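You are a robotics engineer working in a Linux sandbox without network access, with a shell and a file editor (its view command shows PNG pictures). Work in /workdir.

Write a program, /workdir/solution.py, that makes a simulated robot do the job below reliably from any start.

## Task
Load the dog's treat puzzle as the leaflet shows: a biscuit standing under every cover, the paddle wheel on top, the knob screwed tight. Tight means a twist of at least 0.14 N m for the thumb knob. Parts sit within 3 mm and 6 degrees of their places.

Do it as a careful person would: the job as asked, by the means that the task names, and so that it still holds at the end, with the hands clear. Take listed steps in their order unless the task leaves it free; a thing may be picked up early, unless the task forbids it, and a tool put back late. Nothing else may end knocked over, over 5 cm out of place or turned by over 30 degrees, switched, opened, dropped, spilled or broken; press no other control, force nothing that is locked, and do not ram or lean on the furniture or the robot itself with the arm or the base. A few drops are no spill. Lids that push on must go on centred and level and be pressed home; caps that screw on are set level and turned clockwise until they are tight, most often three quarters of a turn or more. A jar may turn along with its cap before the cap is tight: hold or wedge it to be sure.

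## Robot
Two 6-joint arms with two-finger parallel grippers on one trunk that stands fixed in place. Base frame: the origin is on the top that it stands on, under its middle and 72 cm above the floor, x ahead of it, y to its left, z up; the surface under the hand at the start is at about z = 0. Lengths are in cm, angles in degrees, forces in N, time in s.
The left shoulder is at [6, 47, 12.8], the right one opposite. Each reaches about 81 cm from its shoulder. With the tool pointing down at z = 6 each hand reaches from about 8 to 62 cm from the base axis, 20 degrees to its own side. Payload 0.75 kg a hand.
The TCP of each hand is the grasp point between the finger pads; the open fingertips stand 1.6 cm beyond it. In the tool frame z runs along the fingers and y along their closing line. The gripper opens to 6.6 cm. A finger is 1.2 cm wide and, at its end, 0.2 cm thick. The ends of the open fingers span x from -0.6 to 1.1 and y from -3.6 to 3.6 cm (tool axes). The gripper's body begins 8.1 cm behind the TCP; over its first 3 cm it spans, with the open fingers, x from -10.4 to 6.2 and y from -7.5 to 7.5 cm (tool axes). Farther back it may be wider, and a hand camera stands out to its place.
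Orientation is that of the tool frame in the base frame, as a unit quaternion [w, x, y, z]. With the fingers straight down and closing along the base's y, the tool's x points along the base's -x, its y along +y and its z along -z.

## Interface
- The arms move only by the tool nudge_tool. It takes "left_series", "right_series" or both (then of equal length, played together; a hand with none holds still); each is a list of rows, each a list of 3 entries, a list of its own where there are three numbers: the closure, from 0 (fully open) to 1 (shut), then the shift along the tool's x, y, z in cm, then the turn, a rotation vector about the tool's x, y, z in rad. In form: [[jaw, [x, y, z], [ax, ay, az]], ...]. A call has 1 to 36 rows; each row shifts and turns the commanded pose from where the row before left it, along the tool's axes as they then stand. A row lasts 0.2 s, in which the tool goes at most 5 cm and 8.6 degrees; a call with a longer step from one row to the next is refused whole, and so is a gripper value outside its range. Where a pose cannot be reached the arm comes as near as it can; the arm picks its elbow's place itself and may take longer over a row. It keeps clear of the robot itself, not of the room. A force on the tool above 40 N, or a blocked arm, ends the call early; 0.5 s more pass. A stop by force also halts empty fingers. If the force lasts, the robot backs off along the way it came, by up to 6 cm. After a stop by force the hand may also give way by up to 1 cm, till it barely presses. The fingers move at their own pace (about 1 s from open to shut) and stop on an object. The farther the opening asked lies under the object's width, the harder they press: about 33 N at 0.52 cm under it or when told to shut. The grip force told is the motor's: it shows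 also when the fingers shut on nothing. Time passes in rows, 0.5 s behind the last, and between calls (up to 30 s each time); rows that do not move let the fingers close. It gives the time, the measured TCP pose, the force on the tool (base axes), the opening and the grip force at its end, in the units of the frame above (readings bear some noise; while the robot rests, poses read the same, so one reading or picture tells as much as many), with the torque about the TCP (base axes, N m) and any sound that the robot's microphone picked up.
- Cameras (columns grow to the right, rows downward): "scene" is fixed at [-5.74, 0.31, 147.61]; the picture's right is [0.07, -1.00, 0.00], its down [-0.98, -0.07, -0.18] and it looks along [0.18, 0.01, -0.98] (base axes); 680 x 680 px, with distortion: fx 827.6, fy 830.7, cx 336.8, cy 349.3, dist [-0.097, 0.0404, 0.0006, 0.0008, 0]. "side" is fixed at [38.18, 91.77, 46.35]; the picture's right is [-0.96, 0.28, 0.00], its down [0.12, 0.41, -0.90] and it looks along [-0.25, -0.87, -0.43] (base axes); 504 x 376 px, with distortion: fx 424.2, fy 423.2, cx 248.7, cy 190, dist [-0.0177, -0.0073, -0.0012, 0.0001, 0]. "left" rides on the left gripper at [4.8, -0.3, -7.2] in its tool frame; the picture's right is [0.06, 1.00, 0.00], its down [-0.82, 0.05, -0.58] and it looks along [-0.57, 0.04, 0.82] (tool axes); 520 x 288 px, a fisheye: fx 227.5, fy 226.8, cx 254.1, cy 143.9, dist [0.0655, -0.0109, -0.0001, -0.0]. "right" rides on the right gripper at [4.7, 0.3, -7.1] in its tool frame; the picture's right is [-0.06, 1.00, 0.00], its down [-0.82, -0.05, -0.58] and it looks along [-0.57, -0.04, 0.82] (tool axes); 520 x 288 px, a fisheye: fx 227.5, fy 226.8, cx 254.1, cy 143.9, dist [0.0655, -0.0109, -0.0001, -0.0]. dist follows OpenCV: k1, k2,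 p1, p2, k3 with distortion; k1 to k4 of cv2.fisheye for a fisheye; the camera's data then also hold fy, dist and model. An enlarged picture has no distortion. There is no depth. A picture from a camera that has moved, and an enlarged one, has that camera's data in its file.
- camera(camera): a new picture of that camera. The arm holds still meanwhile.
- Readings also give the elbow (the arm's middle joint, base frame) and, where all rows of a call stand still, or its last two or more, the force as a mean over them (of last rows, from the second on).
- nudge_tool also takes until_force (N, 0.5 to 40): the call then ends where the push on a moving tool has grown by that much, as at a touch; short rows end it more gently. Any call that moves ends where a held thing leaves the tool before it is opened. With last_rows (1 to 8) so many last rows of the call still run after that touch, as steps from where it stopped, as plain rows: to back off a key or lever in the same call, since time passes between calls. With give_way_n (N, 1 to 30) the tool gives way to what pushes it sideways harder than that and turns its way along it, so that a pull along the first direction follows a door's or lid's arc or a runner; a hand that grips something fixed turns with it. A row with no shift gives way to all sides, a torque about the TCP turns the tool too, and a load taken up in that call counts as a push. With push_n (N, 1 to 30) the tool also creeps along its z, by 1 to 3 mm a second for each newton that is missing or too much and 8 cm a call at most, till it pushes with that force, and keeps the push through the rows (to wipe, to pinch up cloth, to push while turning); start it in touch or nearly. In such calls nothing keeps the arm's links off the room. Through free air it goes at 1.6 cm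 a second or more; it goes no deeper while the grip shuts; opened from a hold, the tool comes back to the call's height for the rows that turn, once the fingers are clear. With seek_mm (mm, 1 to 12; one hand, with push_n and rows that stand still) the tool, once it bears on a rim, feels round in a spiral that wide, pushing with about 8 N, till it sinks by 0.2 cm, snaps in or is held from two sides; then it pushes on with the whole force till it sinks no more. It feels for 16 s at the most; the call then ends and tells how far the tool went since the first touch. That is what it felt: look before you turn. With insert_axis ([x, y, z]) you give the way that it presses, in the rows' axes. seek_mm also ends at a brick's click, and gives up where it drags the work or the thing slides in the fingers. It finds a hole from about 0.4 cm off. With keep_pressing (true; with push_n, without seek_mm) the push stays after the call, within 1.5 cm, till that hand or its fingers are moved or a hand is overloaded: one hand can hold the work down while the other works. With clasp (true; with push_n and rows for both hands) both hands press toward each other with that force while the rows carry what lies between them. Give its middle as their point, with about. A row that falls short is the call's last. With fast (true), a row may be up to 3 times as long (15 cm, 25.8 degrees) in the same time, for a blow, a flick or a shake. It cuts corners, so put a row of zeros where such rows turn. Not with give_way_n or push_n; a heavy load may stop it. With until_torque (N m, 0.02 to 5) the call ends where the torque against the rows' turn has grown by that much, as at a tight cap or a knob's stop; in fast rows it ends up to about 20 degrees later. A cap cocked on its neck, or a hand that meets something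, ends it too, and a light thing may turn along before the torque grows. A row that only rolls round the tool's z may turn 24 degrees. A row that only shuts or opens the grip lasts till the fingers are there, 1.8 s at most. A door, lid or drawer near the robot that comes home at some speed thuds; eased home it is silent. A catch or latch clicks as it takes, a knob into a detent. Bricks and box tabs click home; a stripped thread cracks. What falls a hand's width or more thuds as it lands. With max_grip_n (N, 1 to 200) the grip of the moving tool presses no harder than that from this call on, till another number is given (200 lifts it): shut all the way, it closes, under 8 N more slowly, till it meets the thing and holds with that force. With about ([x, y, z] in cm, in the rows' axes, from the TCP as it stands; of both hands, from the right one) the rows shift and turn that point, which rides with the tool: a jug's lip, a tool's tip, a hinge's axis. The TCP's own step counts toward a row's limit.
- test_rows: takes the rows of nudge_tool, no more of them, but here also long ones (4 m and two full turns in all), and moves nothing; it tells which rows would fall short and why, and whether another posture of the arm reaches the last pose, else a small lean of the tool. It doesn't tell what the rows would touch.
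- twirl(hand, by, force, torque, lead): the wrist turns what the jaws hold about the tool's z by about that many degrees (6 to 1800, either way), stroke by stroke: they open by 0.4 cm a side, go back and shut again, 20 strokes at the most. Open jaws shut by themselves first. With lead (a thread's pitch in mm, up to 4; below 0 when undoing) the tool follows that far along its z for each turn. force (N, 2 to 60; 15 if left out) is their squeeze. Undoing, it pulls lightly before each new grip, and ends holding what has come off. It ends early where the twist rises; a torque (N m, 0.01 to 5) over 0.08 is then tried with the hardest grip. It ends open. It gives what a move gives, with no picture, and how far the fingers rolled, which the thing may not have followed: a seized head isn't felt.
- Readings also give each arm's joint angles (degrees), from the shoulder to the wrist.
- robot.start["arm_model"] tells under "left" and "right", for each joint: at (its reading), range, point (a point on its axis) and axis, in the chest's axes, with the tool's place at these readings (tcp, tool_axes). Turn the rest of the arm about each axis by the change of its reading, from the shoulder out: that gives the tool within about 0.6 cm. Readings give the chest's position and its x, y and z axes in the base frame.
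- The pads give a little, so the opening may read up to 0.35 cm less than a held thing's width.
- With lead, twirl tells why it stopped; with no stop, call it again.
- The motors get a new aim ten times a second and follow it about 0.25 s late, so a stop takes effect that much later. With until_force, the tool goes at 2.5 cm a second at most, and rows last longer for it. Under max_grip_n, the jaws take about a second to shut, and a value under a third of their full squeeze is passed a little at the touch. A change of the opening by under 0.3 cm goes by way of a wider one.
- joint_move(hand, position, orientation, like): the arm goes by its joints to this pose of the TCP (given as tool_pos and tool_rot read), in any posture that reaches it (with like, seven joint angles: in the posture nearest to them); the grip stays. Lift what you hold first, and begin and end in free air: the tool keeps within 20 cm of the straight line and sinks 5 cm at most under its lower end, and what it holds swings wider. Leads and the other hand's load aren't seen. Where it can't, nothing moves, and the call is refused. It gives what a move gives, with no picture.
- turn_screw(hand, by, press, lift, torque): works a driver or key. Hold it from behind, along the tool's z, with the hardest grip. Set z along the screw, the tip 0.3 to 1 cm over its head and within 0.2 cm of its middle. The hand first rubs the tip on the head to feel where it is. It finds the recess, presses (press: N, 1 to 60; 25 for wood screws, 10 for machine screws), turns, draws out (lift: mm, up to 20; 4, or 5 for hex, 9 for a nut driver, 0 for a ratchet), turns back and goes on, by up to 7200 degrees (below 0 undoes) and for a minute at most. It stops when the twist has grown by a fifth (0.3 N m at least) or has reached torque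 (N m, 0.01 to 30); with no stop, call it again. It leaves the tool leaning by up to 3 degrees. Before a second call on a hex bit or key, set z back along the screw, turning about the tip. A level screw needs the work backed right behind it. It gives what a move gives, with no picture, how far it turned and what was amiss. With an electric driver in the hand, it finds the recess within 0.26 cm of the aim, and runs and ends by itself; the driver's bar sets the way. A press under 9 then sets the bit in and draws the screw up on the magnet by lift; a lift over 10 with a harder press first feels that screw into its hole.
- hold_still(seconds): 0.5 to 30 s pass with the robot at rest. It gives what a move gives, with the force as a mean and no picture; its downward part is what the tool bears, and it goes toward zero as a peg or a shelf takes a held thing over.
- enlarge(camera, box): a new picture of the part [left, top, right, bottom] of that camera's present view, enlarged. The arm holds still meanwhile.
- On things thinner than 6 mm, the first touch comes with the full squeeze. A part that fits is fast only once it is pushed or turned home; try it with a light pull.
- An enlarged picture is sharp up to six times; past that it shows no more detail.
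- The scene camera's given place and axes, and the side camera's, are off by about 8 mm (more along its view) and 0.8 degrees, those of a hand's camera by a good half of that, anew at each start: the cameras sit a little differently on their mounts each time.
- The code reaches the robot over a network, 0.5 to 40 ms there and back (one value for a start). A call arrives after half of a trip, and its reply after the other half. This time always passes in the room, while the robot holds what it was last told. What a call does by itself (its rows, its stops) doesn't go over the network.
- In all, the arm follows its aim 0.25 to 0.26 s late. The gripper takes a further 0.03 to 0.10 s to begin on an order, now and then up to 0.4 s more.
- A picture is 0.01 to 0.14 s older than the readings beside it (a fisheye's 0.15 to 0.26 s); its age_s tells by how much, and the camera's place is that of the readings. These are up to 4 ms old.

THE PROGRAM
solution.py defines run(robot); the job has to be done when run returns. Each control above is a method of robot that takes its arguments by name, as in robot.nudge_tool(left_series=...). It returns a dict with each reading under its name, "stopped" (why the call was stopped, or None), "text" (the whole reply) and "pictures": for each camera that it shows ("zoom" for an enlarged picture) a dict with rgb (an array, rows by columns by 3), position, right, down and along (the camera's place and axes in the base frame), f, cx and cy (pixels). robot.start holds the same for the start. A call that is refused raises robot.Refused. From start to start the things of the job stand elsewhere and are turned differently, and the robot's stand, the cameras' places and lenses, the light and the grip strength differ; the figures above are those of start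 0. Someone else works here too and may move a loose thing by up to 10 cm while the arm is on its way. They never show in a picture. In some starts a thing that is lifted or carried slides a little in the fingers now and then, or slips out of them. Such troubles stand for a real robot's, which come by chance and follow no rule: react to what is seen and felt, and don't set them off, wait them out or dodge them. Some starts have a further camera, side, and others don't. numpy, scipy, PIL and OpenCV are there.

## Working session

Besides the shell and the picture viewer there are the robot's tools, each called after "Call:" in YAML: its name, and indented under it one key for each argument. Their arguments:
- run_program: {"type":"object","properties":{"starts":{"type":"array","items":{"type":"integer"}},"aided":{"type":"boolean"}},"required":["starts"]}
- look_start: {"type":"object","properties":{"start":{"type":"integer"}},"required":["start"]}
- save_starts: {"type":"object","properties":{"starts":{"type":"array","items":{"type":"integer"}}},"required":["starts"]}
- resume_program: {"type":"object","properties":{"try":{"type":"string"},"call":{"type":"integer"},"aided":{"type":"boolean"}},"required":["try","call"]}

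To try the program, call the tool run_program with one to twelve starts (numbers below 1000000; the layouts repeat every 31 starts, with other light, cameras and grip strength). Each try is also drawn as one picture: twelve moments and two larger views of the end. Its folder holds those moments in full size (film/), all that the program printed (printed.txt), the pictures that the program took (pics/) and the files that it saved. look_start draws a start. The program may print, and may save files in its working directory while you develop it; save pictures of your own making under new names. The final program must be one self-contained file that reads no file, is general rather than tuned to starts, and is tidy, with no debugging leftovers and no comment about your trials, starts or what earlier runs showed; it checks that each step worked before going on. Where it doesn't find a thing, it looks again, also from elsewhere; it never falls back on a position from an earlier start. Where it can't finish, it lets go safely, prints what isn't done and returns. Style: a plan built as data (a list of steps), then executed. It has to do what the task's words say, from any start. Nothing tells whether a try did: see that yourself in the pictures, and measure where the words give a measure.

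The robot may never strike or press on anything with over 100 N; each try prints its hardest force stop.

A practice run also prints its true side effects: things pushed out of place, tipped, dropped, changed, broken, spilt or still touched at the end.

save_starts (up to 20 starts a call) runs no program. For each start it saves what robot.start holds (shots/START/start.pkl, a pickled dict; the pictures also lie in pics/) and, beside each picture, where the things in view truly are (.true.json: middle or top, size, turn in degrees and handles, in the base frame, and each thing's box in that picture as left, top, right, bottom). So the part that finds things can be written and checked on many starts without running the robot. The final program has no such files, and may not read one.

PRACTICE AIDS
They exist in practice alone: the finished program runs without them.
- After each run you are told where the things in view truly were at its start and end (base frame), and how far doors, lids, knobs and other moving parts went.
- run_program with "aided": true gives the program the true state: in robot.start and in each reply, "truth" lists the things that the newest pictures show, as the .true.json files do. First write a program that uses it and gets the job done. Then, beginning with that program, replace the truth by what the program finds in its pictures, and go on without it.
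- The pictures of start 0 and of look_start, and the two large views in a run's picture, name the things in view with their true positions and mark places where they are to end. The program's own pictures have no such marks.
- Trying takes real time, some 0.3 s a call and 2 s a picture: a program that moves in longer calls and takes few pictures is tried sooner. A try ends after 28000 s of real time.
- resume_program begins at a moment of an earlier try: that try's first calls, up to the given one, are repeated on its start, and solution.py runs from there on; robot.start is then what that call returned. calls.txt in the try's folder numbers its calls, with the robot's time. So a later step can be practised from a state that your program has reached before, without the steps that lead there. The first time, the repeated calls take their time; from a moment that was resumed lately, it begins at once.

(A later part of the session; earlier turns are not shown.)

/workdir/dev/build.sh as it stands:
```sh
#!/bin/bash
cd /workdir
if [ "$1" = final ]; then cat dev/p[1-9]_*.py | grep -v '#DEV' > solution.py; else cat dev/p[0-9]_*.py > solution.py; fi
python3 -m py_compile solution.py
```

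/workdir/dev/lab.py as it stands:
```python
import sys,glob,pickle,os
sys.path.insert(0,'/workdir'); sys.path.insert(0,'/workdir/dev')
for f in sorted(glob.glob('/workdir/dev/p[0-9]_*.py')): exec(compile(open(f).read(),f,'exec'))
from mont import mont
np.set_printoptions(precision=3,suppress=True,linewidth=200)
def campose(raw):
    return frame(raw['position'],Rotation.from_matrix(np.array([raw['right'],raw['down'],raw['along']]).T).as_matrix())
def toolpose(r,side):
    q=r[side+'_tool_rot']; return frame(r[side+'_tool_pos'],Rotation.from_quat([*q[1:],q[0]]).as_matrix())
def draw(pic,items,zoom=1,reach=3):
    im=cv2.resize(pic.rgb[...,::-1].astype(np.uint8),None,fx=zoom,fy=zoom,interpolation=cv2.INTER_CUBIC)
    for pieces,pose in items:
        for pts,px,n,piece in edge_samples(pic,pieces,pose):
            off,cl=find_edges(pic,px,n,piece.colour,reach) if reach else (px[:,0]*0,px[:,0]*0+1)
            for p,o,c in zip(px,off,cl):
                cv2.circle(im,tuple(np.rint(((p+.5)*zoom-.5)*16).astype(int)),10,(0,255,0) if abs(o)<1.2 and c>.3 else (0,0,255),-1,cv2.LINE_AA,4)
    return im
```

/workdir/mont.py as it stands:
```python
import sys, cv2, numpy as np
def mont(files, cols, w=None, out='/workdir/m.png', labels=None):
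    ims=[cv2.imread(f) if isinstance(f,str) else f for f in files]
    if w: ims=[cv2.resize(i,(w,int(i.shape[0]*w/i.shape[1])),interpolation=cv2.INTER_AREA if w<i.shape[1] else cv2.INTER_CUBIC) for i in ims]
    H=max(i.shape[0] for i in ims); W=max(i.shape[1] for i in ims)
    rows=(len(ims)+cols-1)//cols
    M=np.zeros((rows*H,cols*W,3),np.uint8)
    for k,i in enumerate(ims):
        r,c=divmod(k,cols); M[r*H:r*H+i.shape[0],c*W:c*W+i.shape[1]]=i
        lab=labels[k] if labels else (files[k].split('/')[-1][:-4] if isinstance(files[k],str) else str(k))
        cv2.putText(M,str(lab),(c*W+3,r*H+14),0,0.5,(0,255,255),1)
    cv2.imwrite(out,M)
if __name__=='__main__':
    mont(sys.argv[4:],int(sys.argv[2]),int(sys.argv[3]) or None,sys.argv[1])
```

```bash
cd /workdir; cat dev/p8_job.py
```

```text
# ---------------------------------------------------------------- the job

# Postures of the right arm (the left one mirrors them): out of the way, and a round of views over its half of the table.
PARKED = (14, -13, 98, 0, 95, 14)
SURVEY = [(27, -2, 98, 2, 113, 34), (9, -14, 107, 23, 95, 70), (55, -7, 100, 24, 81, 102), (55, 27, 60, 29, 95, 60),
          (68, 35, 40, 24, 117, 66), (51, 38, 42, 0, 115, 1), (75, 13, 74, 0, 93, -45), (48, 1, 97, 0, 82, -52),
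          (43, 1, 95, -22, 103, -22)]
GRIP_FORCE = 15
# Above this cost a part is first set down elsewhere and taken anew, if that costs less.
AWKWARD = 6.0
Move = namedtuple("Move", "cost arm thing grip target place")


def mirrored(arm, joints):
    return np.array(joints, float) * [-arm.sign, 1, 1, -arm.sign, 1, -arm.sign]


def levelled(pose):
    return frame([*pose[:2, 3], 0], turn("z", yaw_of(pose)))


class Job:
    def __init__(self, robot):
        self.arms = [Arm(robot, "left"), Arm(robot, "right")]
        self.board = self.bare = None
        self.things = []

    # ------------------------------------------------------------ what is known

    def seated(self):
        return [thing for thing in self.things if thing.place]

    def vacant(self, places):
        return [place for place in places if all(thing.place is not place for thing in self.things)]

    def set_board(self, pose):
        self.board = levelled(pose)
        for thing in self.seated():
            thing.pose = self.board @ thing.place.pose

    def board_model(self):
        """The board as it looks with the parts that are on it."""
        return BOARD + [Piece(apply(thing.place.pose, piece.corners), piece.colour if thing.kind in COVERS.values() else None, 0.1)
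                        for thing in self.seated() for piece in thing.kind.pieces if piece.facing is None]

    def obstacles(self, thing=None, place=None):
        """Upright cylinders round everything but a part and the place that it goes to."""
        x, y = self.board[:2, 3]
        around = [(x, y, 1.0, POST_TOP)] + [(*apply(self.board, well)[:2], 2.0, SPIGOT_TOP) for well in WELLS]
        around += [cylinder for other in self.things if other is not thing for cylinder in other.cylinders()]
        if place:
            foot = (self.board @ place.pose)[:3, 3]
            around = [cylinder for cylinder in around if np.hypot(*(cylinder[:2] - foot[:2])) > 1]
        return ROBOT_BODY + [(x, y, BOARD_RADIUS, DECK)] + around

    # ------------------------------------------------------------ looking round

    def park(self, arm):
        joints = mirrored(arm, PARKED)
        if np.abs(arm.joints - joints).max() > 5:
            arm.move(route(arm, arm.tool(joints)))

    def use(self, arm):
        for other in self.arms:
            if other is not arm:
                self.park(other)

    def survey(self):
        """Pictures of the whole table from both hands, as pairs (arm, picture)."""
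        views = []
        for arm in self.arms:
            self.use(arm)
            self.park(arm)
            for joints in SURVEY:
                arm.move([mirrored(arm, joints)], rest=2)
                views.append((arm, arm.look()))
            arm.move([mirrored(arm, PARKED)])
        return views

    def get_ready(self):
        """Find where the cameras sit and how the arms err, then the board and the parts."""
        for arm in self.arms:
            arm.move([mirrored(arm, PARKED)], rest=1)
            for joints in SURVEY[:4]:
                if arm.find_mount():
                    break
                arm.move([mirrored(arm, joints)], rest=1)
        for _ in range(3):
            views = self.survey()
            for arm in self.arms:
                arm.wood = wood_of([picture for owner, picture in views if owner is arm])
            for arm, picture in views:
                picture.wood = arm.wood
            sights = [(arm, picture, find_board(picture)) for arm, picture in views]
            sights = [sight for sight in sights if sight[2].share > 0.7 and sight[2].seen > 150]
            if any(sum(sight[0] is arm for sight in sights) < 3 for arm in self.arms):
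                continue
            board, misfits = calibrate(self.arms, sights)
            LOG(None, "calibrated", board=board, misfits=misfits)  #DEV
            if np.mean(misfits < 2.5) > 0.8:
                for arm, picture in views:
                    picture.camera = arm.tool(picture.joints) @ arm.mount
                self.set_board(board)
                return self.take_stock([picture for _, picture in views])
        raise Trouble("the board was not seen clearly")

    def take_stock(self, pictures):
        wanted = list(KIT)
        for thing in self.seated():
            wanted.remove(thing.kind)
        self.things = self.seated() + loose_parts(pictures, self.board, wanted)
        self.bare = bare_table(pictures)

    def look_again(self):
        """Find the board and the loose parts anew."""
        pictures = [picture for _, picture in self.survey()]
        fit = fit_model(pictures, self.board_model(), self.board, belief([1, 1, 0.1], [0.1, 0.1, 4]), 1.2)
        if fit.share < 0.5:
            fit = max((find_board(picture, self.board_model()) for picture in pictures), key=lambda fit: fit.seen * fit.share ** 4)
            fit = fit._replace(pose=nearest(fit.pose @ frames(np.zeros(3), turns("z", [0, 180])), self.board))
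        if fit.share > 0.5:
            self.set_board(fit.pose)
        self.take_stock(pictures)

    # ------------------------------------------------------------ choosing

    def costs_at(self, kind, pose, obstacles, place=None):
        costs = grip_costs(self.arms, kind, pose, obstacles)
        if place is KNOB_PLACE:
            costs[:, 1:] = np.inf
        return np.minimum(costs, 200)

    def move_for(self, thing, costs, target, place):
        arm, tilt = np.unravel_index(np.argmin(costs), costs.shape)
        return Move(costs.min(), self.arms[arm], thing, grip_of(thing.kind, TILTS[tilt]), target, place)

    def free_spots(self, thing):
        """Poses on bare table with room for a part and the fingers round it, the nearest to it first."""
        room = thing.kind.radius + (8.5 if thing.kind is WHEEL else 1.5)
        spots = TABLE[::8, ::8][(mean_over(self.bare, 0, room) > 0.93)[::8, ::8]]
        spots = spots[(spots[:, 0] > 10) & (spots[:, 0] < FRONT - 4) & (np.abs(spots[:, 1]) < 45)]
        for x, y, radius, _ in self.obstacles(thing):
            spots = spots[np.hypot(spots[:, 0] - x, spots[:, 1] - y) > radius + room + 0.5]
        return [frame(spot) for spot in spots[np.argsort(np.linalg.norm(spots - thing.middle(), axis=1))]]

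    def cheapest(self, places):
        """The next move: parts are matched to the places so that no awkward pair is left over."""
        things = [thing for thing in self.things if not thing.place and any(place.kind is thing.kind for place in places)]
        if not things:
            raise Trouble(f"no loose {places[0].kind.name} was found")
        picks = [self.costs_at(thing.kind, thing.pose, self.obstacles(thing)) for thing in things]
        puts = [self.costs_at(place.kind, self.board @ place.pose, self.obstacles(None, place), place) for place in places]
        table = np.array([[min((pick + put).min(), 20) if thing.kind is place.kind else 1e3 for place, put in zip(places, puts)]
                          for thing, pick in zip(things, picks)])
        i, j = min(zip(*linear_sum_assignment(table)), key=lambda pair: table[pair] - 4 * (tilt_of(things[pair[0]].pose) > 45))
        thing, place = things[i], places[j]
        move = self.move_for(thing, picks[i] + puts[j], self.board @ place.pose, place)
        if move.cost > AWKWARD:
            for spot in self.free_spots(thing)[:30]:
                there = self.costs_at(thing.kind, spot, self.obstacles(thing))
                relay = self.move_for(thing, picks[i] + there + (there + puts[j]).min() + 2.5, spot, None)
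                move = min(move, relay, key=lambda option: option.cost)
        LOG(None, "choose", name=thing.kind.name, cost=move.cost, side_=move.arm.side, grip=move.grip, pose=thing.pose, target=move.target, relay=move.place is None)  #DEV
        return move

    def reachable(self, arm, pose):
        """Ask the robot whether the tool gets to a pose and a little farther; if not, that posture is shunned."""
        farther = shifted(pose, 0.6 * (unit((arm.shoulder - pose)[:3, 3] * [1, 1, 0]) - UP))
        if arm.can_follow(route(arm, pose) + [arm.joints_for(farther)]):
            return True
        arm.shunned.append(arm.joints_for(pose))
        return False

    def choose(self, places):
        """The cheapest move that the arm can make."""
        for _ in range(25):
            cost, arm, thing, grip, target, place = move = self.cheapest(places)
            if cost > 60:
                break
            self.use(arm)
            ends = (thing.pose, self.obstacles(thing)), (target, self.obstacles(thing, place))
            if all(self.reachable(arm, best_pose(arm, thing.kind, pose, grip, obstacles)[1]) for pose, obstacles in ends):
                return move
        raise Trouble(f"there is no way to bring the {thing.kind.name} to its place")

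    # ------------------------------------------------------------ handling

    def pick(self, move):
        arm, thing, kind = move.arm, move.thing, move.thing.kind
        _, pose = best_pose(arm, kind, thing.pose, move.grip, self.obstacles(thing))
        rise = max(cylinder[3] for cylinder in thing.cylinders()) - apply(pose, PAD)[2] + 1.7
        arm.jaw = 0.0
        arm.move(route(arm, shifted(pose, (rise + 1.0) * UP)), rest=2)
        picture = arm.look() if kind is WHEEL else arm.look(thing.middle(), 2 * kind.radius + 4)
        fit = fit_resting([picture], kind, thing.pose, 0.7)
        if fit.share < 0.5:
            raise Trouble(f"the {kind.name} is no longer where it was")
        thing.pose = fit.pose
        pose = nearest(tool_poses(kind, thing.pose, move.grip), pose)
        arm.jaw = 1 - (kind.width + 2 * CLEARANCE) / FULL_GAP
        if arm.settle(shifted(pose, rise * UP), PAD, 0.12) > 0.4:
            raise Trouble(f"the {arm.side} hand does not get over the {kind.name}")
        arm.lower(arm.tool()[2, 3] - pose[2, 3])
        if arm.tool()[2, 3] - pose[2, 3] > 0.6:
            raise Trouble(f"the fingers met something beside the {kind.name}")
        arm.set_gap(0, max_grip_n=GRIP_FORCE)
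        if not -0.6 < arm.gap - kind.width < 0.4:
            raise Trouble(f"the fingers did not close on the {kind.name}")
        found = inverse(arm.tool()) @ thing.pose
        arm.held, arm.grip = thing, frame(found[:3, 3] * [1, 0, 1], nearest(likenesses(kind, move.grip), found)[:3, :3])

    def check_grip(self, arm, picture):
        """Measure how the part sits in the fingers."""
        kind, tool = arm.held.kind, arm.tool(picture.joints)
        for reach in (0.5, 1.3):
            fit = fit_model([picture], kind.pieces, tool @ arm.grip, belief([0.4, 0.06, 0.4], [0.5, 6 * reach, 0.5], arm.grip[:3, :3]), reach)
            if fit.share > 0.5:
                arm.grip = inverse(tool) @ fit.pose
                return fit.pose
        raise Trouble(f"the {kind.name} is not seen in the hand")

    def aim(self, arm, place):
        """Look at the held part and the board together; gives the pose at which the part belongs."""
        kind = arm.held.kind
        pictures = [arm.look(apply(arm.tool() @ arm.grip, UP * kind.height / 3), 2 * kind.radius + 5), arm.look()]
        pose = self.check_grip(arm, pictures[0])
        for picture in pictures:
            for piece in kind.pieces:
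                picture.paint(picture.blocked, apply(inverse(picture.camera) @ pose, piece.corners), 0.1)
        fit = fit_model(pictures, self.board_model(), self.board, belief([0.5, 0.5, 0.15], [0.25, 0.25, 2]), 0.6)
        if fit.share < 0.5:
            raise Trouble("the board is no longer where it was")
        self.set_board(fit.pose)
        return fit.pose @ place.pose

    def insert(self, arm, place):
        """Lower the held part into its place."""
        kind = arm.held.kind
        _, pose = best_pose(arm, kind, self.board @ place.pose, arm.grip, self.obstacles(arm.held, place))
        rise = place.threshold - place.pose[2, 3] + 0.8
        # The post's tip shows only beside a part that is held over it.
        aside = -2.6 * unit(pose[:3, 0] * [1, 1, 0]) * (place.threshold == POST_TOP)
        for _ in range(4):
            arm.move(route(arm, shifted(pose, (rise + 0.4) * UP + aside)), rest=2)
            target = self.aim(arm, place)
            pose = nearest(tool_poses(kind, target, arm.grip), pose)
            if arm.settle(shifted(pose, rise * UP), arm.grip[:3, 3], 0.05) > 0.3:
                raise Trouble(f"the {arm.side} hand does not get over the place of the {kind.name}")
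            arm.lower(arm.tool()[2, 3] - pose[2, 3] - 0.05)
            seen = self.check_grip(arm, arm.look(apply(target, UP * kind.height / 2), 2 * kind.radius + 4))
            LOG(arm, "inserted", name=kind.name, target=target, seen=seen, grip=arm.grip, goal=pose)  #DEV
            if seen[2, 3] - target[2, 3] < 0.5 or kind is KNOB:
                return
            arm.lower(arm.tool()[2, 3] - pose[2, 3] - rise, pace=0.6)
        raise Trouble(f"the {kind.name} does not go into its place")

    def release(self, arm):
        width = arm.held.kind.width if arm.held else arm.gap
        arm.held = None
        arm.set_gap(width + 2 * CLEARANCE + 0.3)
        arm.lower(-3.0, pace=0.8)

    def set_down(self, arm, spot):
        """Stand the held part on the table."""
        thing = arm.held
        _, pose = best_pose(arm, thing.kind, spot, arm.grip, self.obstacles(thing))
        arm.move(route(arm, shifted(pose, 2 * UP)), rest=2)
        self.check_grip(arm, arm.look(apply(arm.tool() @ arm.grip, UP * thing.kind.height / 2), 2 * thing.kind.radius + 4))
        pose = nearest(tool_poses(thing.kind, spot, arm.grip), pose)
        arm.settle(shifted(pose, 1.5 * UP), arm.grip[:3, 3], 0.3)
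        arm.lower(arm.tool()[2, 3] - pose[2, 3] + 0.1)
        thing.pose = levelled(arm.tool() @ arm.grip)
        self.release(arm)

    def carry(self, move):
        self.pick(move)
        if move.place is None:
            return self.set_down(move.arm, move.target)
        self.insert(move.arm, move.place)
        self.release(move.arm)
        move.thing.place = move.place
        self.set_board(self.board)

    def clear_hands(self):
        """Set down what is still held, and open the hands."""
        for arm in self.arms:
            if arm.held and arm.gap > 0.5 * arm.held.kind.width:
                self.set_down(arm, self.free_spots(arm.held)[0])
            elif arm.jaw > 0.9:
                self.release(arm)
            arm.jaw = 0.0

    def fill(self, places):
        """Bring a fitting part to each of these places."""
        setbacks = 0
        for _ in range(3 * len(places) + 6):
            if not self.vacant(places) or setbacks > 5:
                break
            try:
                self.carry(self.choose(self.vacant(places)))
            except Trouble as trouble:
                print("Trying again:", trouble)
                LOG(None, "trouble", text=str(trouble))  #DEV
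                setbacks += 1
                self.clear_hands()
                self.look_again()
        if self.vacant(places):
            raise Trouble(f"{len(self.vacant(places))} of its places are still empty")

    def withdraw(self):
        for arm in self.arms:
            arm.jaw = 0.0
            self.park(arm)


PLAN = [
    ("find the board and the parts", Job.get_ready, ()),
    ("stand a biscuit in every well", Job.fill, (WELL_PLACES,)),
    ("put a cover over every biscuit", Job.fill, (COVER_PLACES,)),
    ("slide the hub onto the post", Job.fill, ([HUB_PLACE],)),
    ("put the paddle wheel on top", Job.fill, ([WHEEL_PLACE],)),
    ("set the knob on the post", Job.fill, ([KNOB_PLACE],)),
    ("take the hands away", Job.withdraw, ()),
]


def run(robot):
    signal.signal(signal.SIGALRM, ALARM); signal.alarm(2000); RECORD.append(dict(tag="start", truth=robot.start.get("truth"))); LOG.fits = True  #DEV
    job = Job(robot)
    try:  #DEV
        work(job)  #DEV
    finally:  #DEV
        SAVE()  #DEV
def work(job):  #DEV
    for number, (_, step, arguments) in enumerate(PLAN):
        try:
            step(job, *arguments)
        except Trouble as trouble:
            print(f"Stopped: {trouble}. Not done:", "; ".join(name for name, _, _ in PLAN[number:]))
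            return
```

```bash
cd /workdir; cat dev/tl.py dev/ed.py dev/x_knob2.py; ls; ls runs* 2>/dev/null | tail -30
```

```text
"""timeline: tl.py run [from to] ; pictures: tl.py run show i j k ..."""
from shape import *
def line(i,e,L,verbose=False):
    t=e['tag']
    if t=='choose': return f"{i} CHOOSE {e['name']} {e['side_']} cost {e['cost']:.1f} tilt {np.degrees(np.arctan2(e['grip'][0,2],-e['grip'][2,2])):.0f} at {e['pose'][:3,3].round(1)} lean {tilt_of(e['pose']):.0f} -> {e['target'][:2,3].round(1)} relay {e['relay']}"
    if t=='trouble': return f"{i} TROUBLE {e['text']}"
    if t=='inserted': return f"{i} inserted {e['name']} seen-target {(e['seen']-e['target'])[:3,3].round(2)} tilt {tilt_of(e['seen']):.1f} tool-goal {(e['tool']-e['goal'])[:3,3].round(2)} grip {e['grip'][:3,3].round(2)} t {e['reply']['t']:.0f}"
    if t=='calibrated': return f"{i} calibrated {e['board'][:2,3].round(2)} {yaw_of(e['board']):.1f} misfit max {e['misfits'].max():.1f} n {len(e['misfits'])}"
    if t=='note': return f"{i} note "+' '.join(f'{k}={np.round(v,2) if isinstance(v,(float,np.ndarray)) else v}' for k,v in e.items() if k not in('tag','reply','tool','joints'))
    if not verbose: return
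    if t=='fit':
        p,seen,share,_=e['fit']; g=e['guess']
        return f"{i}   fit {e['pieces'][0][1]} pics {e['pictures']} seen {seen} share {share:.2f} pos {p[:3,3].round(2)} moved {(p-g)[:3,3].round(2)} dyaw {wrap(yaw_of(p)-yaw_of(g)):.1f} tilt {tilt_of(p):.1f}"
    if t=='look': return f"{i}   look {e['side']} tool {e['tool'][:3,3].round(2)} gap {e['gap']}"
    if t=='settle': return f"{i}   settle {e['miss'].round(2)}"
    if t=='play' and verbose>1: r=e['reply']; s=e['side']; return f"{i}   play {s} tool {e['tool'][:3,3].round(2)} q {e['joints'].round(1)} lag {(e['aim']-e['joints']).round(1)} F {r[s+'_contact_force']} gap {e['gap']} {r['stopped'] or ''} {e['options'] or ''} t {r['t']:.0f}"
    if t=='found': return f"{i}   found {e['name']} {e['fit'][0][:3,3].round(2)} share {e['fit'][2]:.2f}"
def overlay(L,i,size=330,fits=True):
    e=L[i]; p=pic_of(e); items=[]
    for f in L[i:i+8]:
        if fits and f['tag']=='fit' and i in f['pictures']: items.append(([Piece(*q) for q in f['pieces']],inverse(p.camera)@f['fit'][0]))
    im=draw(p,items,1 if p.fisheye is None else 2,3 if p.fisheye is None else 2)
    return cv2.resize(im,None,fx=size/im.shape[0],fy=size/im.shape[0],interpolation=cv2.INTER_AREA)
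if __name__=='__main__':
    L=load(sys.argv[1])
    if len(sys.argv)>2 and sys.argv[2] in('show','raw'):
        size=int(sys.argv[3]); cols=int(sys.argv[4]); idx=list(map(int,sys.argv[5:]))
        mont([overlay(L,i,size,sys.argv[2]=='show') for i in idx],cols,labels=idx)
    else:
        a,b,v=(int(sys.argv[2]),int(sys.argv[3]),int(sys.argv[4]) if len(sys.argv)>4 else 1) if len(sys.argv)>2 else (0,len(L),0)
        for i in range(a,min(b,len(L))):
            s=line(i,L[i],L,v)
            if s: print(s)
def sub(f,old,new,n=1):
    s=open('/workdir/dev/'+f).read(); assert s.count(old)>=1,(f,old); assert n!=1 or s.count(old)==1,('many',f,old); open('/workdir/dev/'+f,'w').write(s.replace(old,new))
def between(f,a,b,new):
    s=open('/workdir/dev/'+f).read(); i=s.index(a); j=s.index(b,i) if b else len(s); open('/workdir/dev/'+f,'w').write(s[:i]+new+s[j:])
import numpy as np, pickle
def run(robot):
    def tr():
        tr={t["name"][-4:]:(t["foot_top_z"][0],t["yaw"]) for t in robot.camera(camera="right")["truth"] if t["name"][-4:] in("knob","heel","oard")}
        return tr
    def go(rows,**kw): return robot.nudge_tool(right_series=rows,**kw)
    def roll(jaw,deg,step=23): n=int(abs(deg)/step)+1; return [[jaw,[0,0,0],[0,0,float(np.radians(deg/n))]]]*n
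    def q(r): return r["right_joint angles"][-1]
    def extra(r): return [l for l in r["text"].split("\n") if not l.startswith(("left","right_","chest","t:","right joints"))]
    r=go(roll(.2,-60)+[[.2,[0,0,.3],[0,0,0]]]); r=go([[1,[0,0,0],[0,0,0]]],max_grip_n=25); print(tr(),r["right_finger_gap"],r["right_grip_force"])
    q0=q(r); 
    for sign,n,step in ((-1,12,4),(1,50,3)):
        s=[]; 
        for k in range(n):
            r=go(roll(1,sign*step,1.1)); s.append("%.1f:%.2f"%(q(r)-q0,r["right_moment"][2]))
            if k%8==7: s.append(str(list(tr().values())))
            if extra(r): s.append(str(extra(r)))
            if r["right_moment"][2]>1.5: break
        print(" ".join(s)); print(tr(),r["right_finger_gap"])
__pycache__
dev
m.png
m0.png
m1.png
mont.py
pics
runs
shots
solution.py
start0
005_start3
005_start4
005_start6
006_start0
006_start3
006_start4
006_start6
007_start0
007_start3
007_start4
008_start0
008_start14
008_start16
008_start17
008_start19
008_start2
008_start5
008_start7
009_start0
009_start1
009_start3
010_start0
010_start1
011_start0
011_start1
011_start3
011_start9
012_start3
013_start3
014_start3
```

View /workdir/start0/pics/000_scene.png

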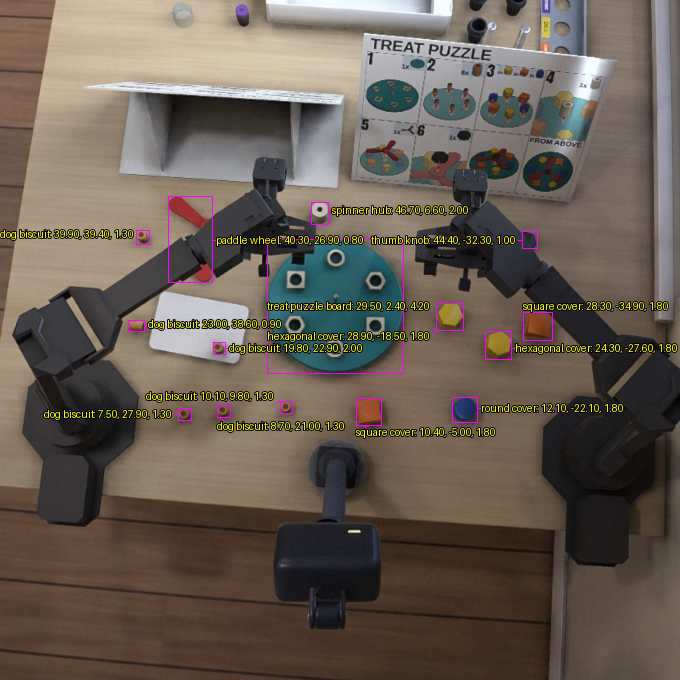

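```bash
cd /workdir; ls runs/011_start3 runs/011_start3/film | head -40; cat dev/shape.py; cat dev/t_shape2.py; cat dev/t_det.py; cat dev/mock.py
```

```text
runs/011_start3:
calls.txt
film
film.png
log.pkl
pics
printed.txt
solution.py

runs/011_start3/film:
00_0s.png
01_27s.png
02_67s.png
03_90s.png
04_115s.png
05_148s.png
06_185s.png
07_242s.png
08_303s.png
09_376s.png
10_475s.png
11_559s.png
from lab import *
def sdist(poly,pts):
    a=poly; b=np.roll(poly,-1,0); d=b-a; L=(d*d).sum(1)+1e-12
    t=np.clip(((pts[:,None]-a)*d).sum(2)/L,0,1); v=pts[:,None]-(a+t[...,None]*d); D=np.linalg.norm(v,axis=2); k=D.argmin(1); r=np.arange(len(pts))
    return D[r,k]*np.sign(v[r,k,0]*d[k,1]-v[r,k,1]*d[k,0])
def shape_fit(make,params,free,obs,rounds=3,reach=(6,4,3),psig=None):
    """make(params,ctx)->pieces ; obs: list of dict(pic,pose,guess,sigma,ctx)"""
    params=dict(params); p0=dict(params)
    for rnd in range(rounds):
        data=[]
        for o in obs:
            pcs=make(params,o.get('ctx')); 
            d=[]
            for pts,px,n,pc in edge_samples(o['pic'],pcs,o['pose']):
                off,cl=find_edges(o['pic'],px,n,pc.colour,reach[min(rnd,len(reach)-1)])
                k=cl>.5
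                if k.any():
                    r=o['pic'].rays((px+off[:,None]*n)[k]); d.append(([i for i,q in enumerate(pcs) if q is pc][0],r[:,:2]/r[:,2:],r[:,2]**1.5*o['pic'].focal[0] if o['pic'].fisheye is not None else np.full(k.sum(),o['pic'].focal[0])))
            data.append(d)
        def res(o,d,pr,pose):
            pcs=make(pr,o.get('ctx')); out=[]
            for i,pts,f in d:
                c=outline(apply(pose,pcs[i].corners)); out.append(sdist(c[:,:2]/np.maximum(c[:,2:],.3),pts)*f)
            return np.concatenate(out) if out else np.zeros(0)
        for it in range(4):
            nf=len(free); H=np.diag([1/(psig or .3)**2]*nf); g=np.array([(p0[k]-params[k])/(psig or .3)**2 for k in free]); back=[]; allr=[]
            for o,d in zip(obs,data):
                r=res(o,d,params,o['pose']); w=1/(1+(r/(1.0 if rnd else 2.5))**2)**2/.7**2; allr.append(r)
                A=np.array([(res(o,d,{**params,k:params[k]+1e-3},o['pose'])-r)/1e-3 for k in free]).T
                B=np.array([(res(o,d,params,twisted(o['pose'],1e-4*e))-r)/1e-4 for e in np.eye(6)]).T
                if o.get('world') is not None:
                    P,gp=o['world'](o['pose'])
                else: P=np.diag(o['sigma']**-2.); gp=P@twist_to(o['pose'],o['guess'])
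                BB=np.linalg.inv(B.T@(B*w[:,None])+P); AB=A.T@(B*w[:,None]); gb=gp-B.T@(w*r)
                H+=A.T@(A*w[:,None])-AB@BB@AB.T; g+=-A.T@(w*r)-AB@BB@gb; back.append((BB,AB,gb))
            dp=np.linalg.solve(H,g)
            for k,v in zip(free,dp): params[k]+=v
            for o,(BB,AB,gb) in zip(obs,back): o['pose']=twisted(o['pose'],BB@(gb-AB.T@dp))
        r=np.concatenate(allr); sd=np.sqrt(np.diag(np.linalg.inv(H)))
        print('round',rnd,'n',len(r),'mad %.2f'%np.median(np.abs(r)),' '.join('%s=%.3f(%.3f)'%(k,params[k],s) for k,s in zip(free,sd)))
    return params
def load(run): return pickle.load(open(f'/workdir/runs/{run}/log.pkl','rb'))
def pic_of(e):
    raw=dict(e['raw']); raw['rgb']=cv2.imdecode(raw['rgb'],1); p=Picture(raw,e['wood']); p.camera=e['camera']; p.joints=e['pjoints']
    for c in both_fingers(FINGER,e['gap'])+both_fingers(FINGER_ROOT,e['gap']): p.paint(p.blocked,apply(inverse(e['mount']),c),.08)
    return p
KINDS={k.name:k for k in KIT}; KINDS['dog biscuit']=BISCUIT
def crop(p,pieces,pose,mid,w=30,out=200,reach=2):
    c=inverse(p.camera)@pose; u=p.pixels(apply(c,mid)); z=int(np.ceil(out/2/w)); im=draw(p,[(pieces,c)],z,reach)
    return cv2.resize(cv2.getRectSubPix(im,(2*w*z,2*w*z),tuple(map(float,(u+.5)*z))),(out,out),interpolation=cv2.INTER_AREA)
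from shape import *
def gather(runs,colour,lo=100):
    obs=[]
    for run in runs:
        L=load(run)
        for i,f in enumerate(L):
            if f['tag']=='fit' and i>lo and f['pieces'][0][1]==colour and len(f['pictures'])==1 and f['fit'][2]>.55:
                e=L[f['pictures'][0]]; p=pic_of(e); pose=f['fit'][0].copy()
                if p.fisheye is not None and colour!='red': continue
                if e['gap']<6:
                    if L[i+1]['tag']=='inserted' and colour in('any','tan'): continue
                    g=f['guess']; sig=np.array([.4,.4,.5,.02,.02,.05])
                else:
                    g=pose.copy(); g[2,3]=0; sig=np.array([.3,.3,.07,.005,.005,.2])
                obs.append(dict(pic=p,pose=inverse(p.camera)@pose,guess=inverse(p.camera)@g,sigma=sig,tag=(run[-2:],i,e['gap']<6)))
    return obs
def show(obs,make,P):
    for o in obs: print(o['tag'],((o['pic'].camera@o['pose'])-(o['pic'].camera@o['guess']))[:3,3].round(2),end='; ')
    print(); return [cv2.resize(draw(o['pic'],[(make(P,0),o['pose'])],2,3)[150:-150,150:-150],(330,330),interpolation=cv2.INTER_AREA) for o in obs]
if __name__=='__main__':
    obs=gather(['011_start3'],'black')
    def mk(p,c): return [Piece(np.vstack([prism(12,p['b'],p['z0'],p['h'],p['bev'],p['fb'])+turn('z',60*k)@[p['a'],0,0] for k in range(6)]),'black')]
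    P=shape_fit(mk,dict(a=1.3,b=.55,z0=.3,h=1.9,bev=.15,fb=.02),['a','b','z0','bev'],obs,rounds=4,reach=(10,6,4,3))
    ims=show(obs,mk,P)[:4]
    obs=gather(['011_start3','011_start9','011_start1'],'any')
    def mh(p,c): return [Piece(prism(0,p['r'],0,p['h'],p['bev'],p['bev']),'any'),Piece(ring(0,p['rt'],p['h']),'any',facing=UP),Piece(ring(0,p['c'],p['h']),'any',facing=UP)]
    P=shape_fit(mh,dict(r=1.5,h=3.9,bev=.03,rt=1.47,c=.56),['r','bev','rt','c'],obs,reach=(5,4,3))
    ims+=show(obs,mh,P)[:4]
    mont(ims,4)
from shape import *
import time
for n in map(int,sys.argv[1:]):
    pics,truth,B=pickle.load(open(f'/tmp/sur{n}.pkl','rb')); t0=time.time(); RECORD.clear()
    for p in pics: p.camera=shifted(p.camera,.2*UP)
    th=loose_parts(pics,B,KIT); out=[]
    for x,e in zip(th,RECORD):
        T=[t for t in truth if KINDS.get(t['name']) is x.kind]; t=min(T,key=lambda t:np.hypot(*(x.middle()-t['centre'])[:2])); d=np.hypot(*(x.middle()-t['centre'])[:2])
        out.append('%s%.2f%s'%(x.kind.name[0],e['fit'][2],'' if d<(3 if x.kind is WHEEL else 1) and abs(tilt_of(x.pose)-t['tilt'])<30 else 'BAD'))
    print(n,len(th),'%.0fs'%(time.time()-t0),*out)
    cv2.imwrite(f'/tmp/bare{n}.png',np.dstack([bare_table(pics)[::-1,::-1]*255]*3).astype(np.uint8))
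"""Kinematic stand-in for dry runs of experiment scripts."""
import sys,pickle,json,glob,numpy as np
from scipy.spatial.transform import Rotation as Rot
class Mock:
    class Refused(Exception): pass
    def __init__(s,n):
        s.start=pickle.load(open(f'/workdir/shots/{n}/start.pkl','rb')); T={}
        for f in glob.glob(f'/workdir/shots/{n}/pics/*.true.json'):
            for t in json.load(open(f))['things']: T[(t['name'],tuple(t['centre']))]=t
        s.start['truth']=list(T.values()); s.r={k:v for k,v in s.start.items()}; s.r['pictures']={}; s.n=0
    def nudge_tool(s,**kw):
        s.n+=1
        for side in ('left','right'):
            rows=kw.get(side+'_series')
            if not rows: continue
            assert 1<=len(rows)<=36
            p=np.array(s.r[side+'_tool_pos']); q=s.r[side+'_tool_rot']; R=Rot.from_quat([*q[1:],q[0]])
            for j,d,w in rows:
                assert np.linalg.norm(d)<=5.0001 and (np.linalg.norm(w)<=0.1501 or abs(w[0])+abs(w[1])+np.linalg.norm(d)<1e-6),(d,w)
                p=p+R.apply(d); R=R*Rot.from_rotvec(w)
            q=R.as_quat(); s.r[side+'_tool_pos']=p.tolist(); s.r[side+'_tool_rot']=[q[3],*q[:3]]
        return dict(s.r)
    def camera(s,camera): return dict(s.r,pictures={camera:s.start['pictures'][camera]})
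    def enlarge(s,camera,box): assert 0<=box[0]<box[2]<=520 and 0<=box[1]<box[3]<=288,box; print(box); return dict(s.r,pictures={'zoom':s.start['pictures'][camera]})
    def test_rows(s,**kw): assert all(len(v)<=36 for v in kw.values()); return {'text':''}
    def hold_still(s,seconds): return dict(s.r)
if __name__=='__main__':
    import os; sys.path.insert(0,'/workdir'); os.makedirs('/tmp/mock',exist_ok=True); os.chdir('/tmp/mock')
    import solution
    for n in sys.argv[1:]:
        m=Mock(int(n)); solution.run(m); print('MOCK DONE',n,m.n)
```

```bash
cd /workdir/dev; export OMP_NUM_THREADS=1 OPENBLAS_NUM_THREADS=1; ./build.sh; cd /workdir/dev; python3 tl.py 011_start3 2>&1 | cut -c1-200; nproc; free -g
```

```text
81 calibrated [33.55 -4.32] 87.7 misfit max 0.5 n 12
119 CHOOSE biscuit right cost 0.0 tilt -8 at [11.6 10.3 -0.2] lean 0 -> [40.6 -8.8] relay False
141 inserted biscuit seen-target [ 0.32  0.3  -0.03] tilt 3.2 tool-goal [-0.03  0.04  0.19] grip [ 0.27 -0.01  2.75] t 88
144 CHOOSE biscuit left cost 0.1 tilt -8 at [32.9 35.1 -0.3] lean 0 -> [26.1 -8.2] relay False
167 inserted biscuit seen-target [ 0.16 -0.16  0.02] tilt 2.4 tool-goal [ 0.08 -0.    0.28] grip [0.39 0.02 2.85] t 114
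170 CHOOSE biscuit left cost 0.1 tilt -8 at [25.4 34.5 -0.3] lean 0 -> [41.  -0.4] relay False
192 inserted biscuit seen-target [ 0.38 -0.27 -0.19] tilt 4.1 tool-goal [0.04 0.01 0.21] grip [0.09 0.04 3.06] t 137
195 CHOOSE biscuit right cost 0.1 tilt -8 at [16.7 11.3  0. ] lean 0 -> [ 33.2 -12.7] relay False
226 inserted biscuit seen-target [0.18 0.13 0.02] tilt 0.8 tool-goal [0.02 0.   0.12] grip [0.55 0.01 2.74] t 170
229 CHOOSE biscuit left cost 0.2 tilt 16 at [17.2 36.2 -0.2] lean 0 -> [26.4  0.2] relay False
234 TROUBLE the biscuit is no longer where it was
300 CHOOSE biscuit left cost 0.0 tilt 0 at [21.8 39.2 -0.1] lean 0 -> [26.4  0.2] relay False
301 CHOOSE biscuit left cost 0.0 tilt 0 at [21.8 39.2 -0.1] lean 0 -> [26.4  0.2] relay False
325 inserted biscuit seen-target [ 0.22 -0.15 -0.11] tilt 4.2 tool-goal [0.07 0.02 0.15] grip [0.25 0.03 2.87] t 263
328 CHOOSE biscuit left cost 1.0 tilt 16 at [45.5 37.1  0. ] lean 0 -> [33.9  4.1] relay False
350 inserted biscuit seen-target [0.   0.06 0.25] tilt 0.2 tool-goal [0.03 0.05 0.23] grip [-0.1   0.02  2.59] t 289
353 CHOOSE square cover right cost 0.1 tilt 0 at [ 24.8 -44.1   0. ] lean 0 -> [40.6 -8.7] relay False
378 inserted square cover seen-target [ 0.07  0.05 -0.01] tilt 0.3 tool-goal [-0.07 -0.02  0.01] grip [ 0.43 -0.01  2.7 ] t 316
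381 CHOOSE round cover right cost 0.1 tilt -8 at [ 26.4 -26.3   0.1] lean 0 -> [33.8  4.1] relay False
401 inserted round cover seen-target [-0.05 -0.08  0.11] tilt 3.9 tool-goal [-0.06 -0.02  0.1 ] grip [ 0.68 -0.01  2.7 ] t 337
404 CHOOSE hexagonal cover right cost 0.2 tilt -8 at [ 17.8 -22.3   0. ] lean 0 -> [41.  -0.4] relay False
428 inserted hexagonal cover seen-target [0.04 0.03 0.14] tilt 0.6 tool-goal [-0.05  0.03  0.16] grip [ 0.7  -0.02  2.6 ] t 364
431 CHOOSE square cover right cost 0.2 tilt 16 at [ 24.  -35.6  -0.1] lean 0 -> [26.4  0.2] relay False
451 inserted square cover seen-target [ 0.05 -0.03  0.1 ] tilt 0.2 tool-goal [ 0.02 -0.01  0.15] grip [-0.35  0.03  2.52] t 386
454 CHOOSE hexagonal cover right cost 0.2 tilt 8 at [ 41.6 -44.9  -0.1] lean 0 -> [26.1 -8.2] relay False
476 inserted hexagonal cover seen-target [0.04 0.02 0.09] tilt 0.3 tool-goal [-0.07 -0.01  0.14] grip [ 0.05 -0.02  2.64] t 414
479 CHOOSE round cover right cost 0.6 tilt 24 at [ 46.  -23.    0.1] lean 0 -> [ 33.2 -12.7] relay False
499 inserted round cover seen-target [0.05 0.08 0.05] tilt 0.3 tool-goal [-0.06  0.03  0.1 ] grip [-0.27 -0.01  2.59] t 439
502 CHOOSE spinner hub right cost 0.0 tilt 0 at [ 39.7 -28.1  -0. ] lean 0 -> [33.5 -4.2] relay False
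524 inserted spinner hub seen-target [0.01 0.05 0.14] tilt 0.4 tool-goal [-0.09  0.02  0.17] grip [ 0.51 -0.02  2.91] t 463
527 CHOOSE paddle wheel left cost 0.7 tilt 24 at [44.7 22.1  0. ] lean 0 -> [33.5 -4.3] relay False
557 inserted paddle wheel seen-target [ 0.02 -0.07  0.22] tilt 0.6 tool-goal [-0.02 -0.01  0.22] grip [-0.21 -0.    1.93] t 503
560 CHOOSE thumb knob right cost 3.7 tilt 24 at [ 44.9 -34.9  -0. ] lean 0 -> [ 31.2 -30.4] relay True
579 CHOOSE thumb knob right cost 0.0 tilt 0 at [ 31.2 -30.4   0. ] lean 0 -> [33.5 -4.2] relay False
603 inserted thumb knob seen-target [-0.    0.02  0.73] tilt 0.3 tool-goal [-0.04  0.1   0.7 ] grip [ 0.3  -0.02  1.57] t 553
1
               total        used        free      shared  buff/cache   available
Mem:               3           0           3           0           0           3
Swap:              0           0           0
```

View /workdir/runs/011_start3/film.png

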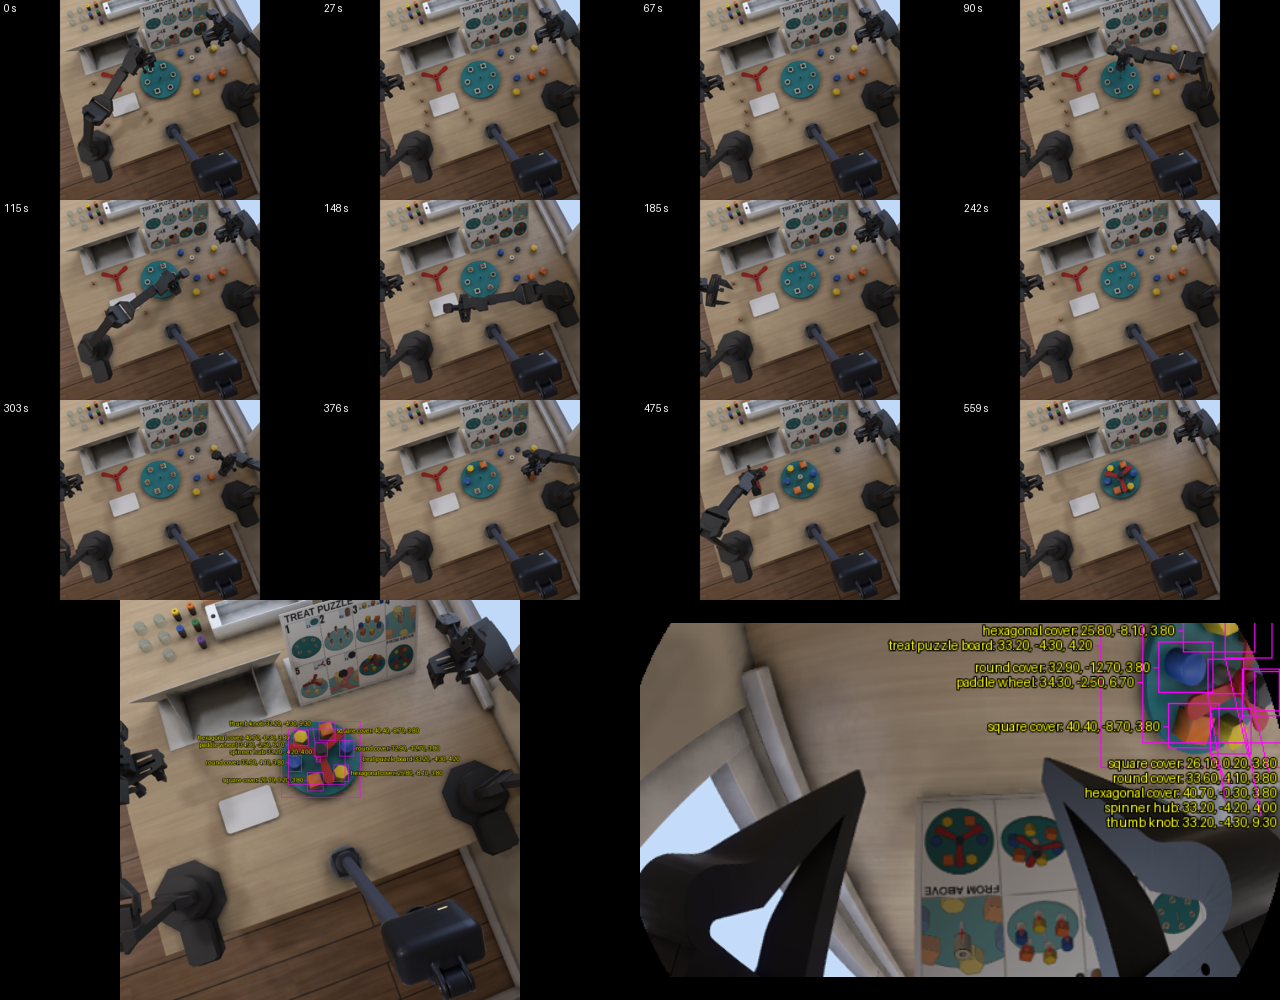

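```bash
cd /workdir/dev; export OMP_NUM_THREADS=1 OPENBLAS_NUM_THREADS=1; cat lab.py | head -60; ls /workdir/start0/pics /workdir/shots/0/pics; cat /workdir/shots/0/pics/000_scene.true.json | head -c 2500; ls /tmp/sur*.pkl
```

```text
import sys,glob,pickle,os
sys.path.insert(0,'/workdir'); sys.path.insert(0,'/workdir/dev')
for f in sorted(glob.glob('/workdir/dev/p[0-9]_*.py')): exec(compile(open(f).read(),f,'exec'))
from mont import mont
np.set_printoptions(precision=3,suppress=True,linewidth=200)
def campose(raw):
    return frame(raw['position'],Rotation.from_matrix(np.array([raw['right'],raw['down'],raw['along']]).T).as_matrix())
def toolpose(r,side):
    q=r[side+'_tool_rot']; return frame(r[side+'_tool_pos'],Rotation.from_quat([*q[1:],q[0]]).as_matrix())
def draw(pic,items,zoom=1,reach=3):
    im=cv2.resize(pic.rgb[...,::-1].astype(np.uint8),None,fx=zoom,fy=zoom,interpolation=cv2.INTER_CUBIC)
    for pieces,pose in items:
        for pts,px,n,piece in edge_samples(pic,pieces,pose):
            off,cl=find_edges(pic,px,n,piece.colour,reach) if reach else (px[:,0]*0,px[:,0]*0+1)
            for p,o,c in zip(px,off,cl):
                cv2.circle(im,tuple(np.rint(((p+.5)*zoom-.5)*16).astype(int)),10,(0,255,0) if abs(o)<1.2 and c>.3 else (0,0,255),-1,cv2.LINE_AA,4)
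    return im
/workdir/shots/0/pics:
000_left.json
000_left.png
000_left.true.json
000_right.json
000_right.png
000_right.true.json
000_scene.json
000_scene.png
000_scene.true.json
000_side.json
000_side.png
000_side.true.json

/workdir/start0/pics:
000_left.json
000_left.png
000_right.json
000_right.png
000_scene.json
000_scene.png
000_side.json
000_side.png
{"time_s": 0.0, "things": [{"name": "treat puzzle board", "centre": [29.5, 2.4, 4.2], "size": [25.0, 25.0, 8.4], "yaw": -176.0, "tilt": 0, "foot_top_z": [0.0, 8.4], "box": [267, 239, 403, 373]}, {"name": "dog biscuit", "centre": [23.0, 38.6, 0.9], "size": [1.9, 1.9, 2.6], "yaw": -4.0, "tilt": 90, "foot_top_z": [-0.2, 2.1], "box": [128, 320, 144, 331]}, {"name": "round cover", "centre": [43.2, -22.2, 1.8], "size": [4.0, 4.0, 3.5], "yaw": -37.0, "tilt": 0, "foot_top_z": [0.0, 3.5]}, {"name": "dog biscuit", "centre": [39.9, 39.4, 1.3], "size": [1.9, 1.9, 2.6], "yaw": 117.0, "tilt": 0, "foot_top_z": [0.0, 2.6], "box": [136, 230, 149, 244]}, {"name": "square cover", "centre": [28.3, -34.9, 1.8], "size": [4.0, 4.0, 3.5], "yaw": -98.0, "tilt": 0, "foot_top_z": [0.0, 3.5], "box": [523, 312, 552, 340]}, {"name": "dog biscuit", "centre": [10.1, 9.8, 1.3], "size": [1.9, 1.9, 2.6], "yaw": -140.0, "tilt": 0, "foot_top_z": [0.0, 2.6], "box": [280, 401, 292, 413]}, {"name": "hexagonal cover", "centre": [24.3, -27.6, 1.8], "size": [4.0, 4.6, 3.5], "yaw": 84.0, "tilt": 0, "foot_top_z": [0.0, 3.5], "box": [485, 331, 511, 359]}, {"name": "dog biscuit", "centre": [8.7, 21.0, 1.3], "size": [1.9, 1.9, 2.6], "yaw": 17.0, "tilt": 0, "foot_top_z": [0.0, 2.6], "box": [217, 405, 230, 417]}, {"name": "round cover", "centre": [12.1, -22.1, 1.8], "size": [4.0, 4.0, 3.5], "yaw": -132.0, "tilt": 0, "foot_top_z": [0.0, 3.5], "box": [452, 397, 477,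 422]}, {"name": "dog biscuit", "centre": [7.5, 27.9, 1.3], "size": [1.9, 1.9, 2.6], "yaw": 11.0, "tilt": 0, "foot_top_z": [0.0, 2.6], "box": [178, 408, 191, 420]}, {"name": "square cover", "centre": [10.4, -5.0, 1.8], "size": [4.0, 4.0, 3.5], "yaw": 103.0, "tilt": 0, "foot_top_z": [0.0, 3.5], "box": [356, 398, 381, 425]}, {"name": "dog biscuit", "centre": [19.8, 22.9, 2.0], "size": [1.9, 1.9, 2.6], "yaw": -90.0, "tilt": 0, "foot_top_z": [0.7, 3.3], "box": [213, 342, 225, 354]}, {"name": "hexagonal cover", "centre": [28.9, -18.5, 1.8], "size": [4.0, 4.6, 3.5], "yaw": -64.0, "tilt": 0, "foot_top_z": [0.0, 3.5], "box": [436, 303, 463, 330]}, {"name": "spinner hub", "centre": [46.7, 6.6, 2.0], "size": [3.0, 3.0, 3.9], "yaw": 172.0, "tilt": 0, "foot_top_z": [0.0, 3.9], "box": [311, 202, 328, 224]}, {"name": "paddle wheel", "centre": [40.3, 26.9, 0.8], "size": [17.8, 15.8, 1.6], "yaw": 87.0, "tilt": 0, "foot_top_z": [0.0, 1.6], "box": [168, 196, 212, 282]}, {"name": "thumb knob", "centre": [44.4, -32.3, 1.0], "size": [3.7, 3.7, 1.9], "yaw": 104.0, "ti/tmp/sur0.pkl
/tmp/sur14.pkl
/tmp/sur16.pkl
/tmp/sur17.pkl
/tmp/sur19.pkl
/tmp/sur2.pkl
/tmp/sur5.pkl
/tmp/sur7.pkl
```

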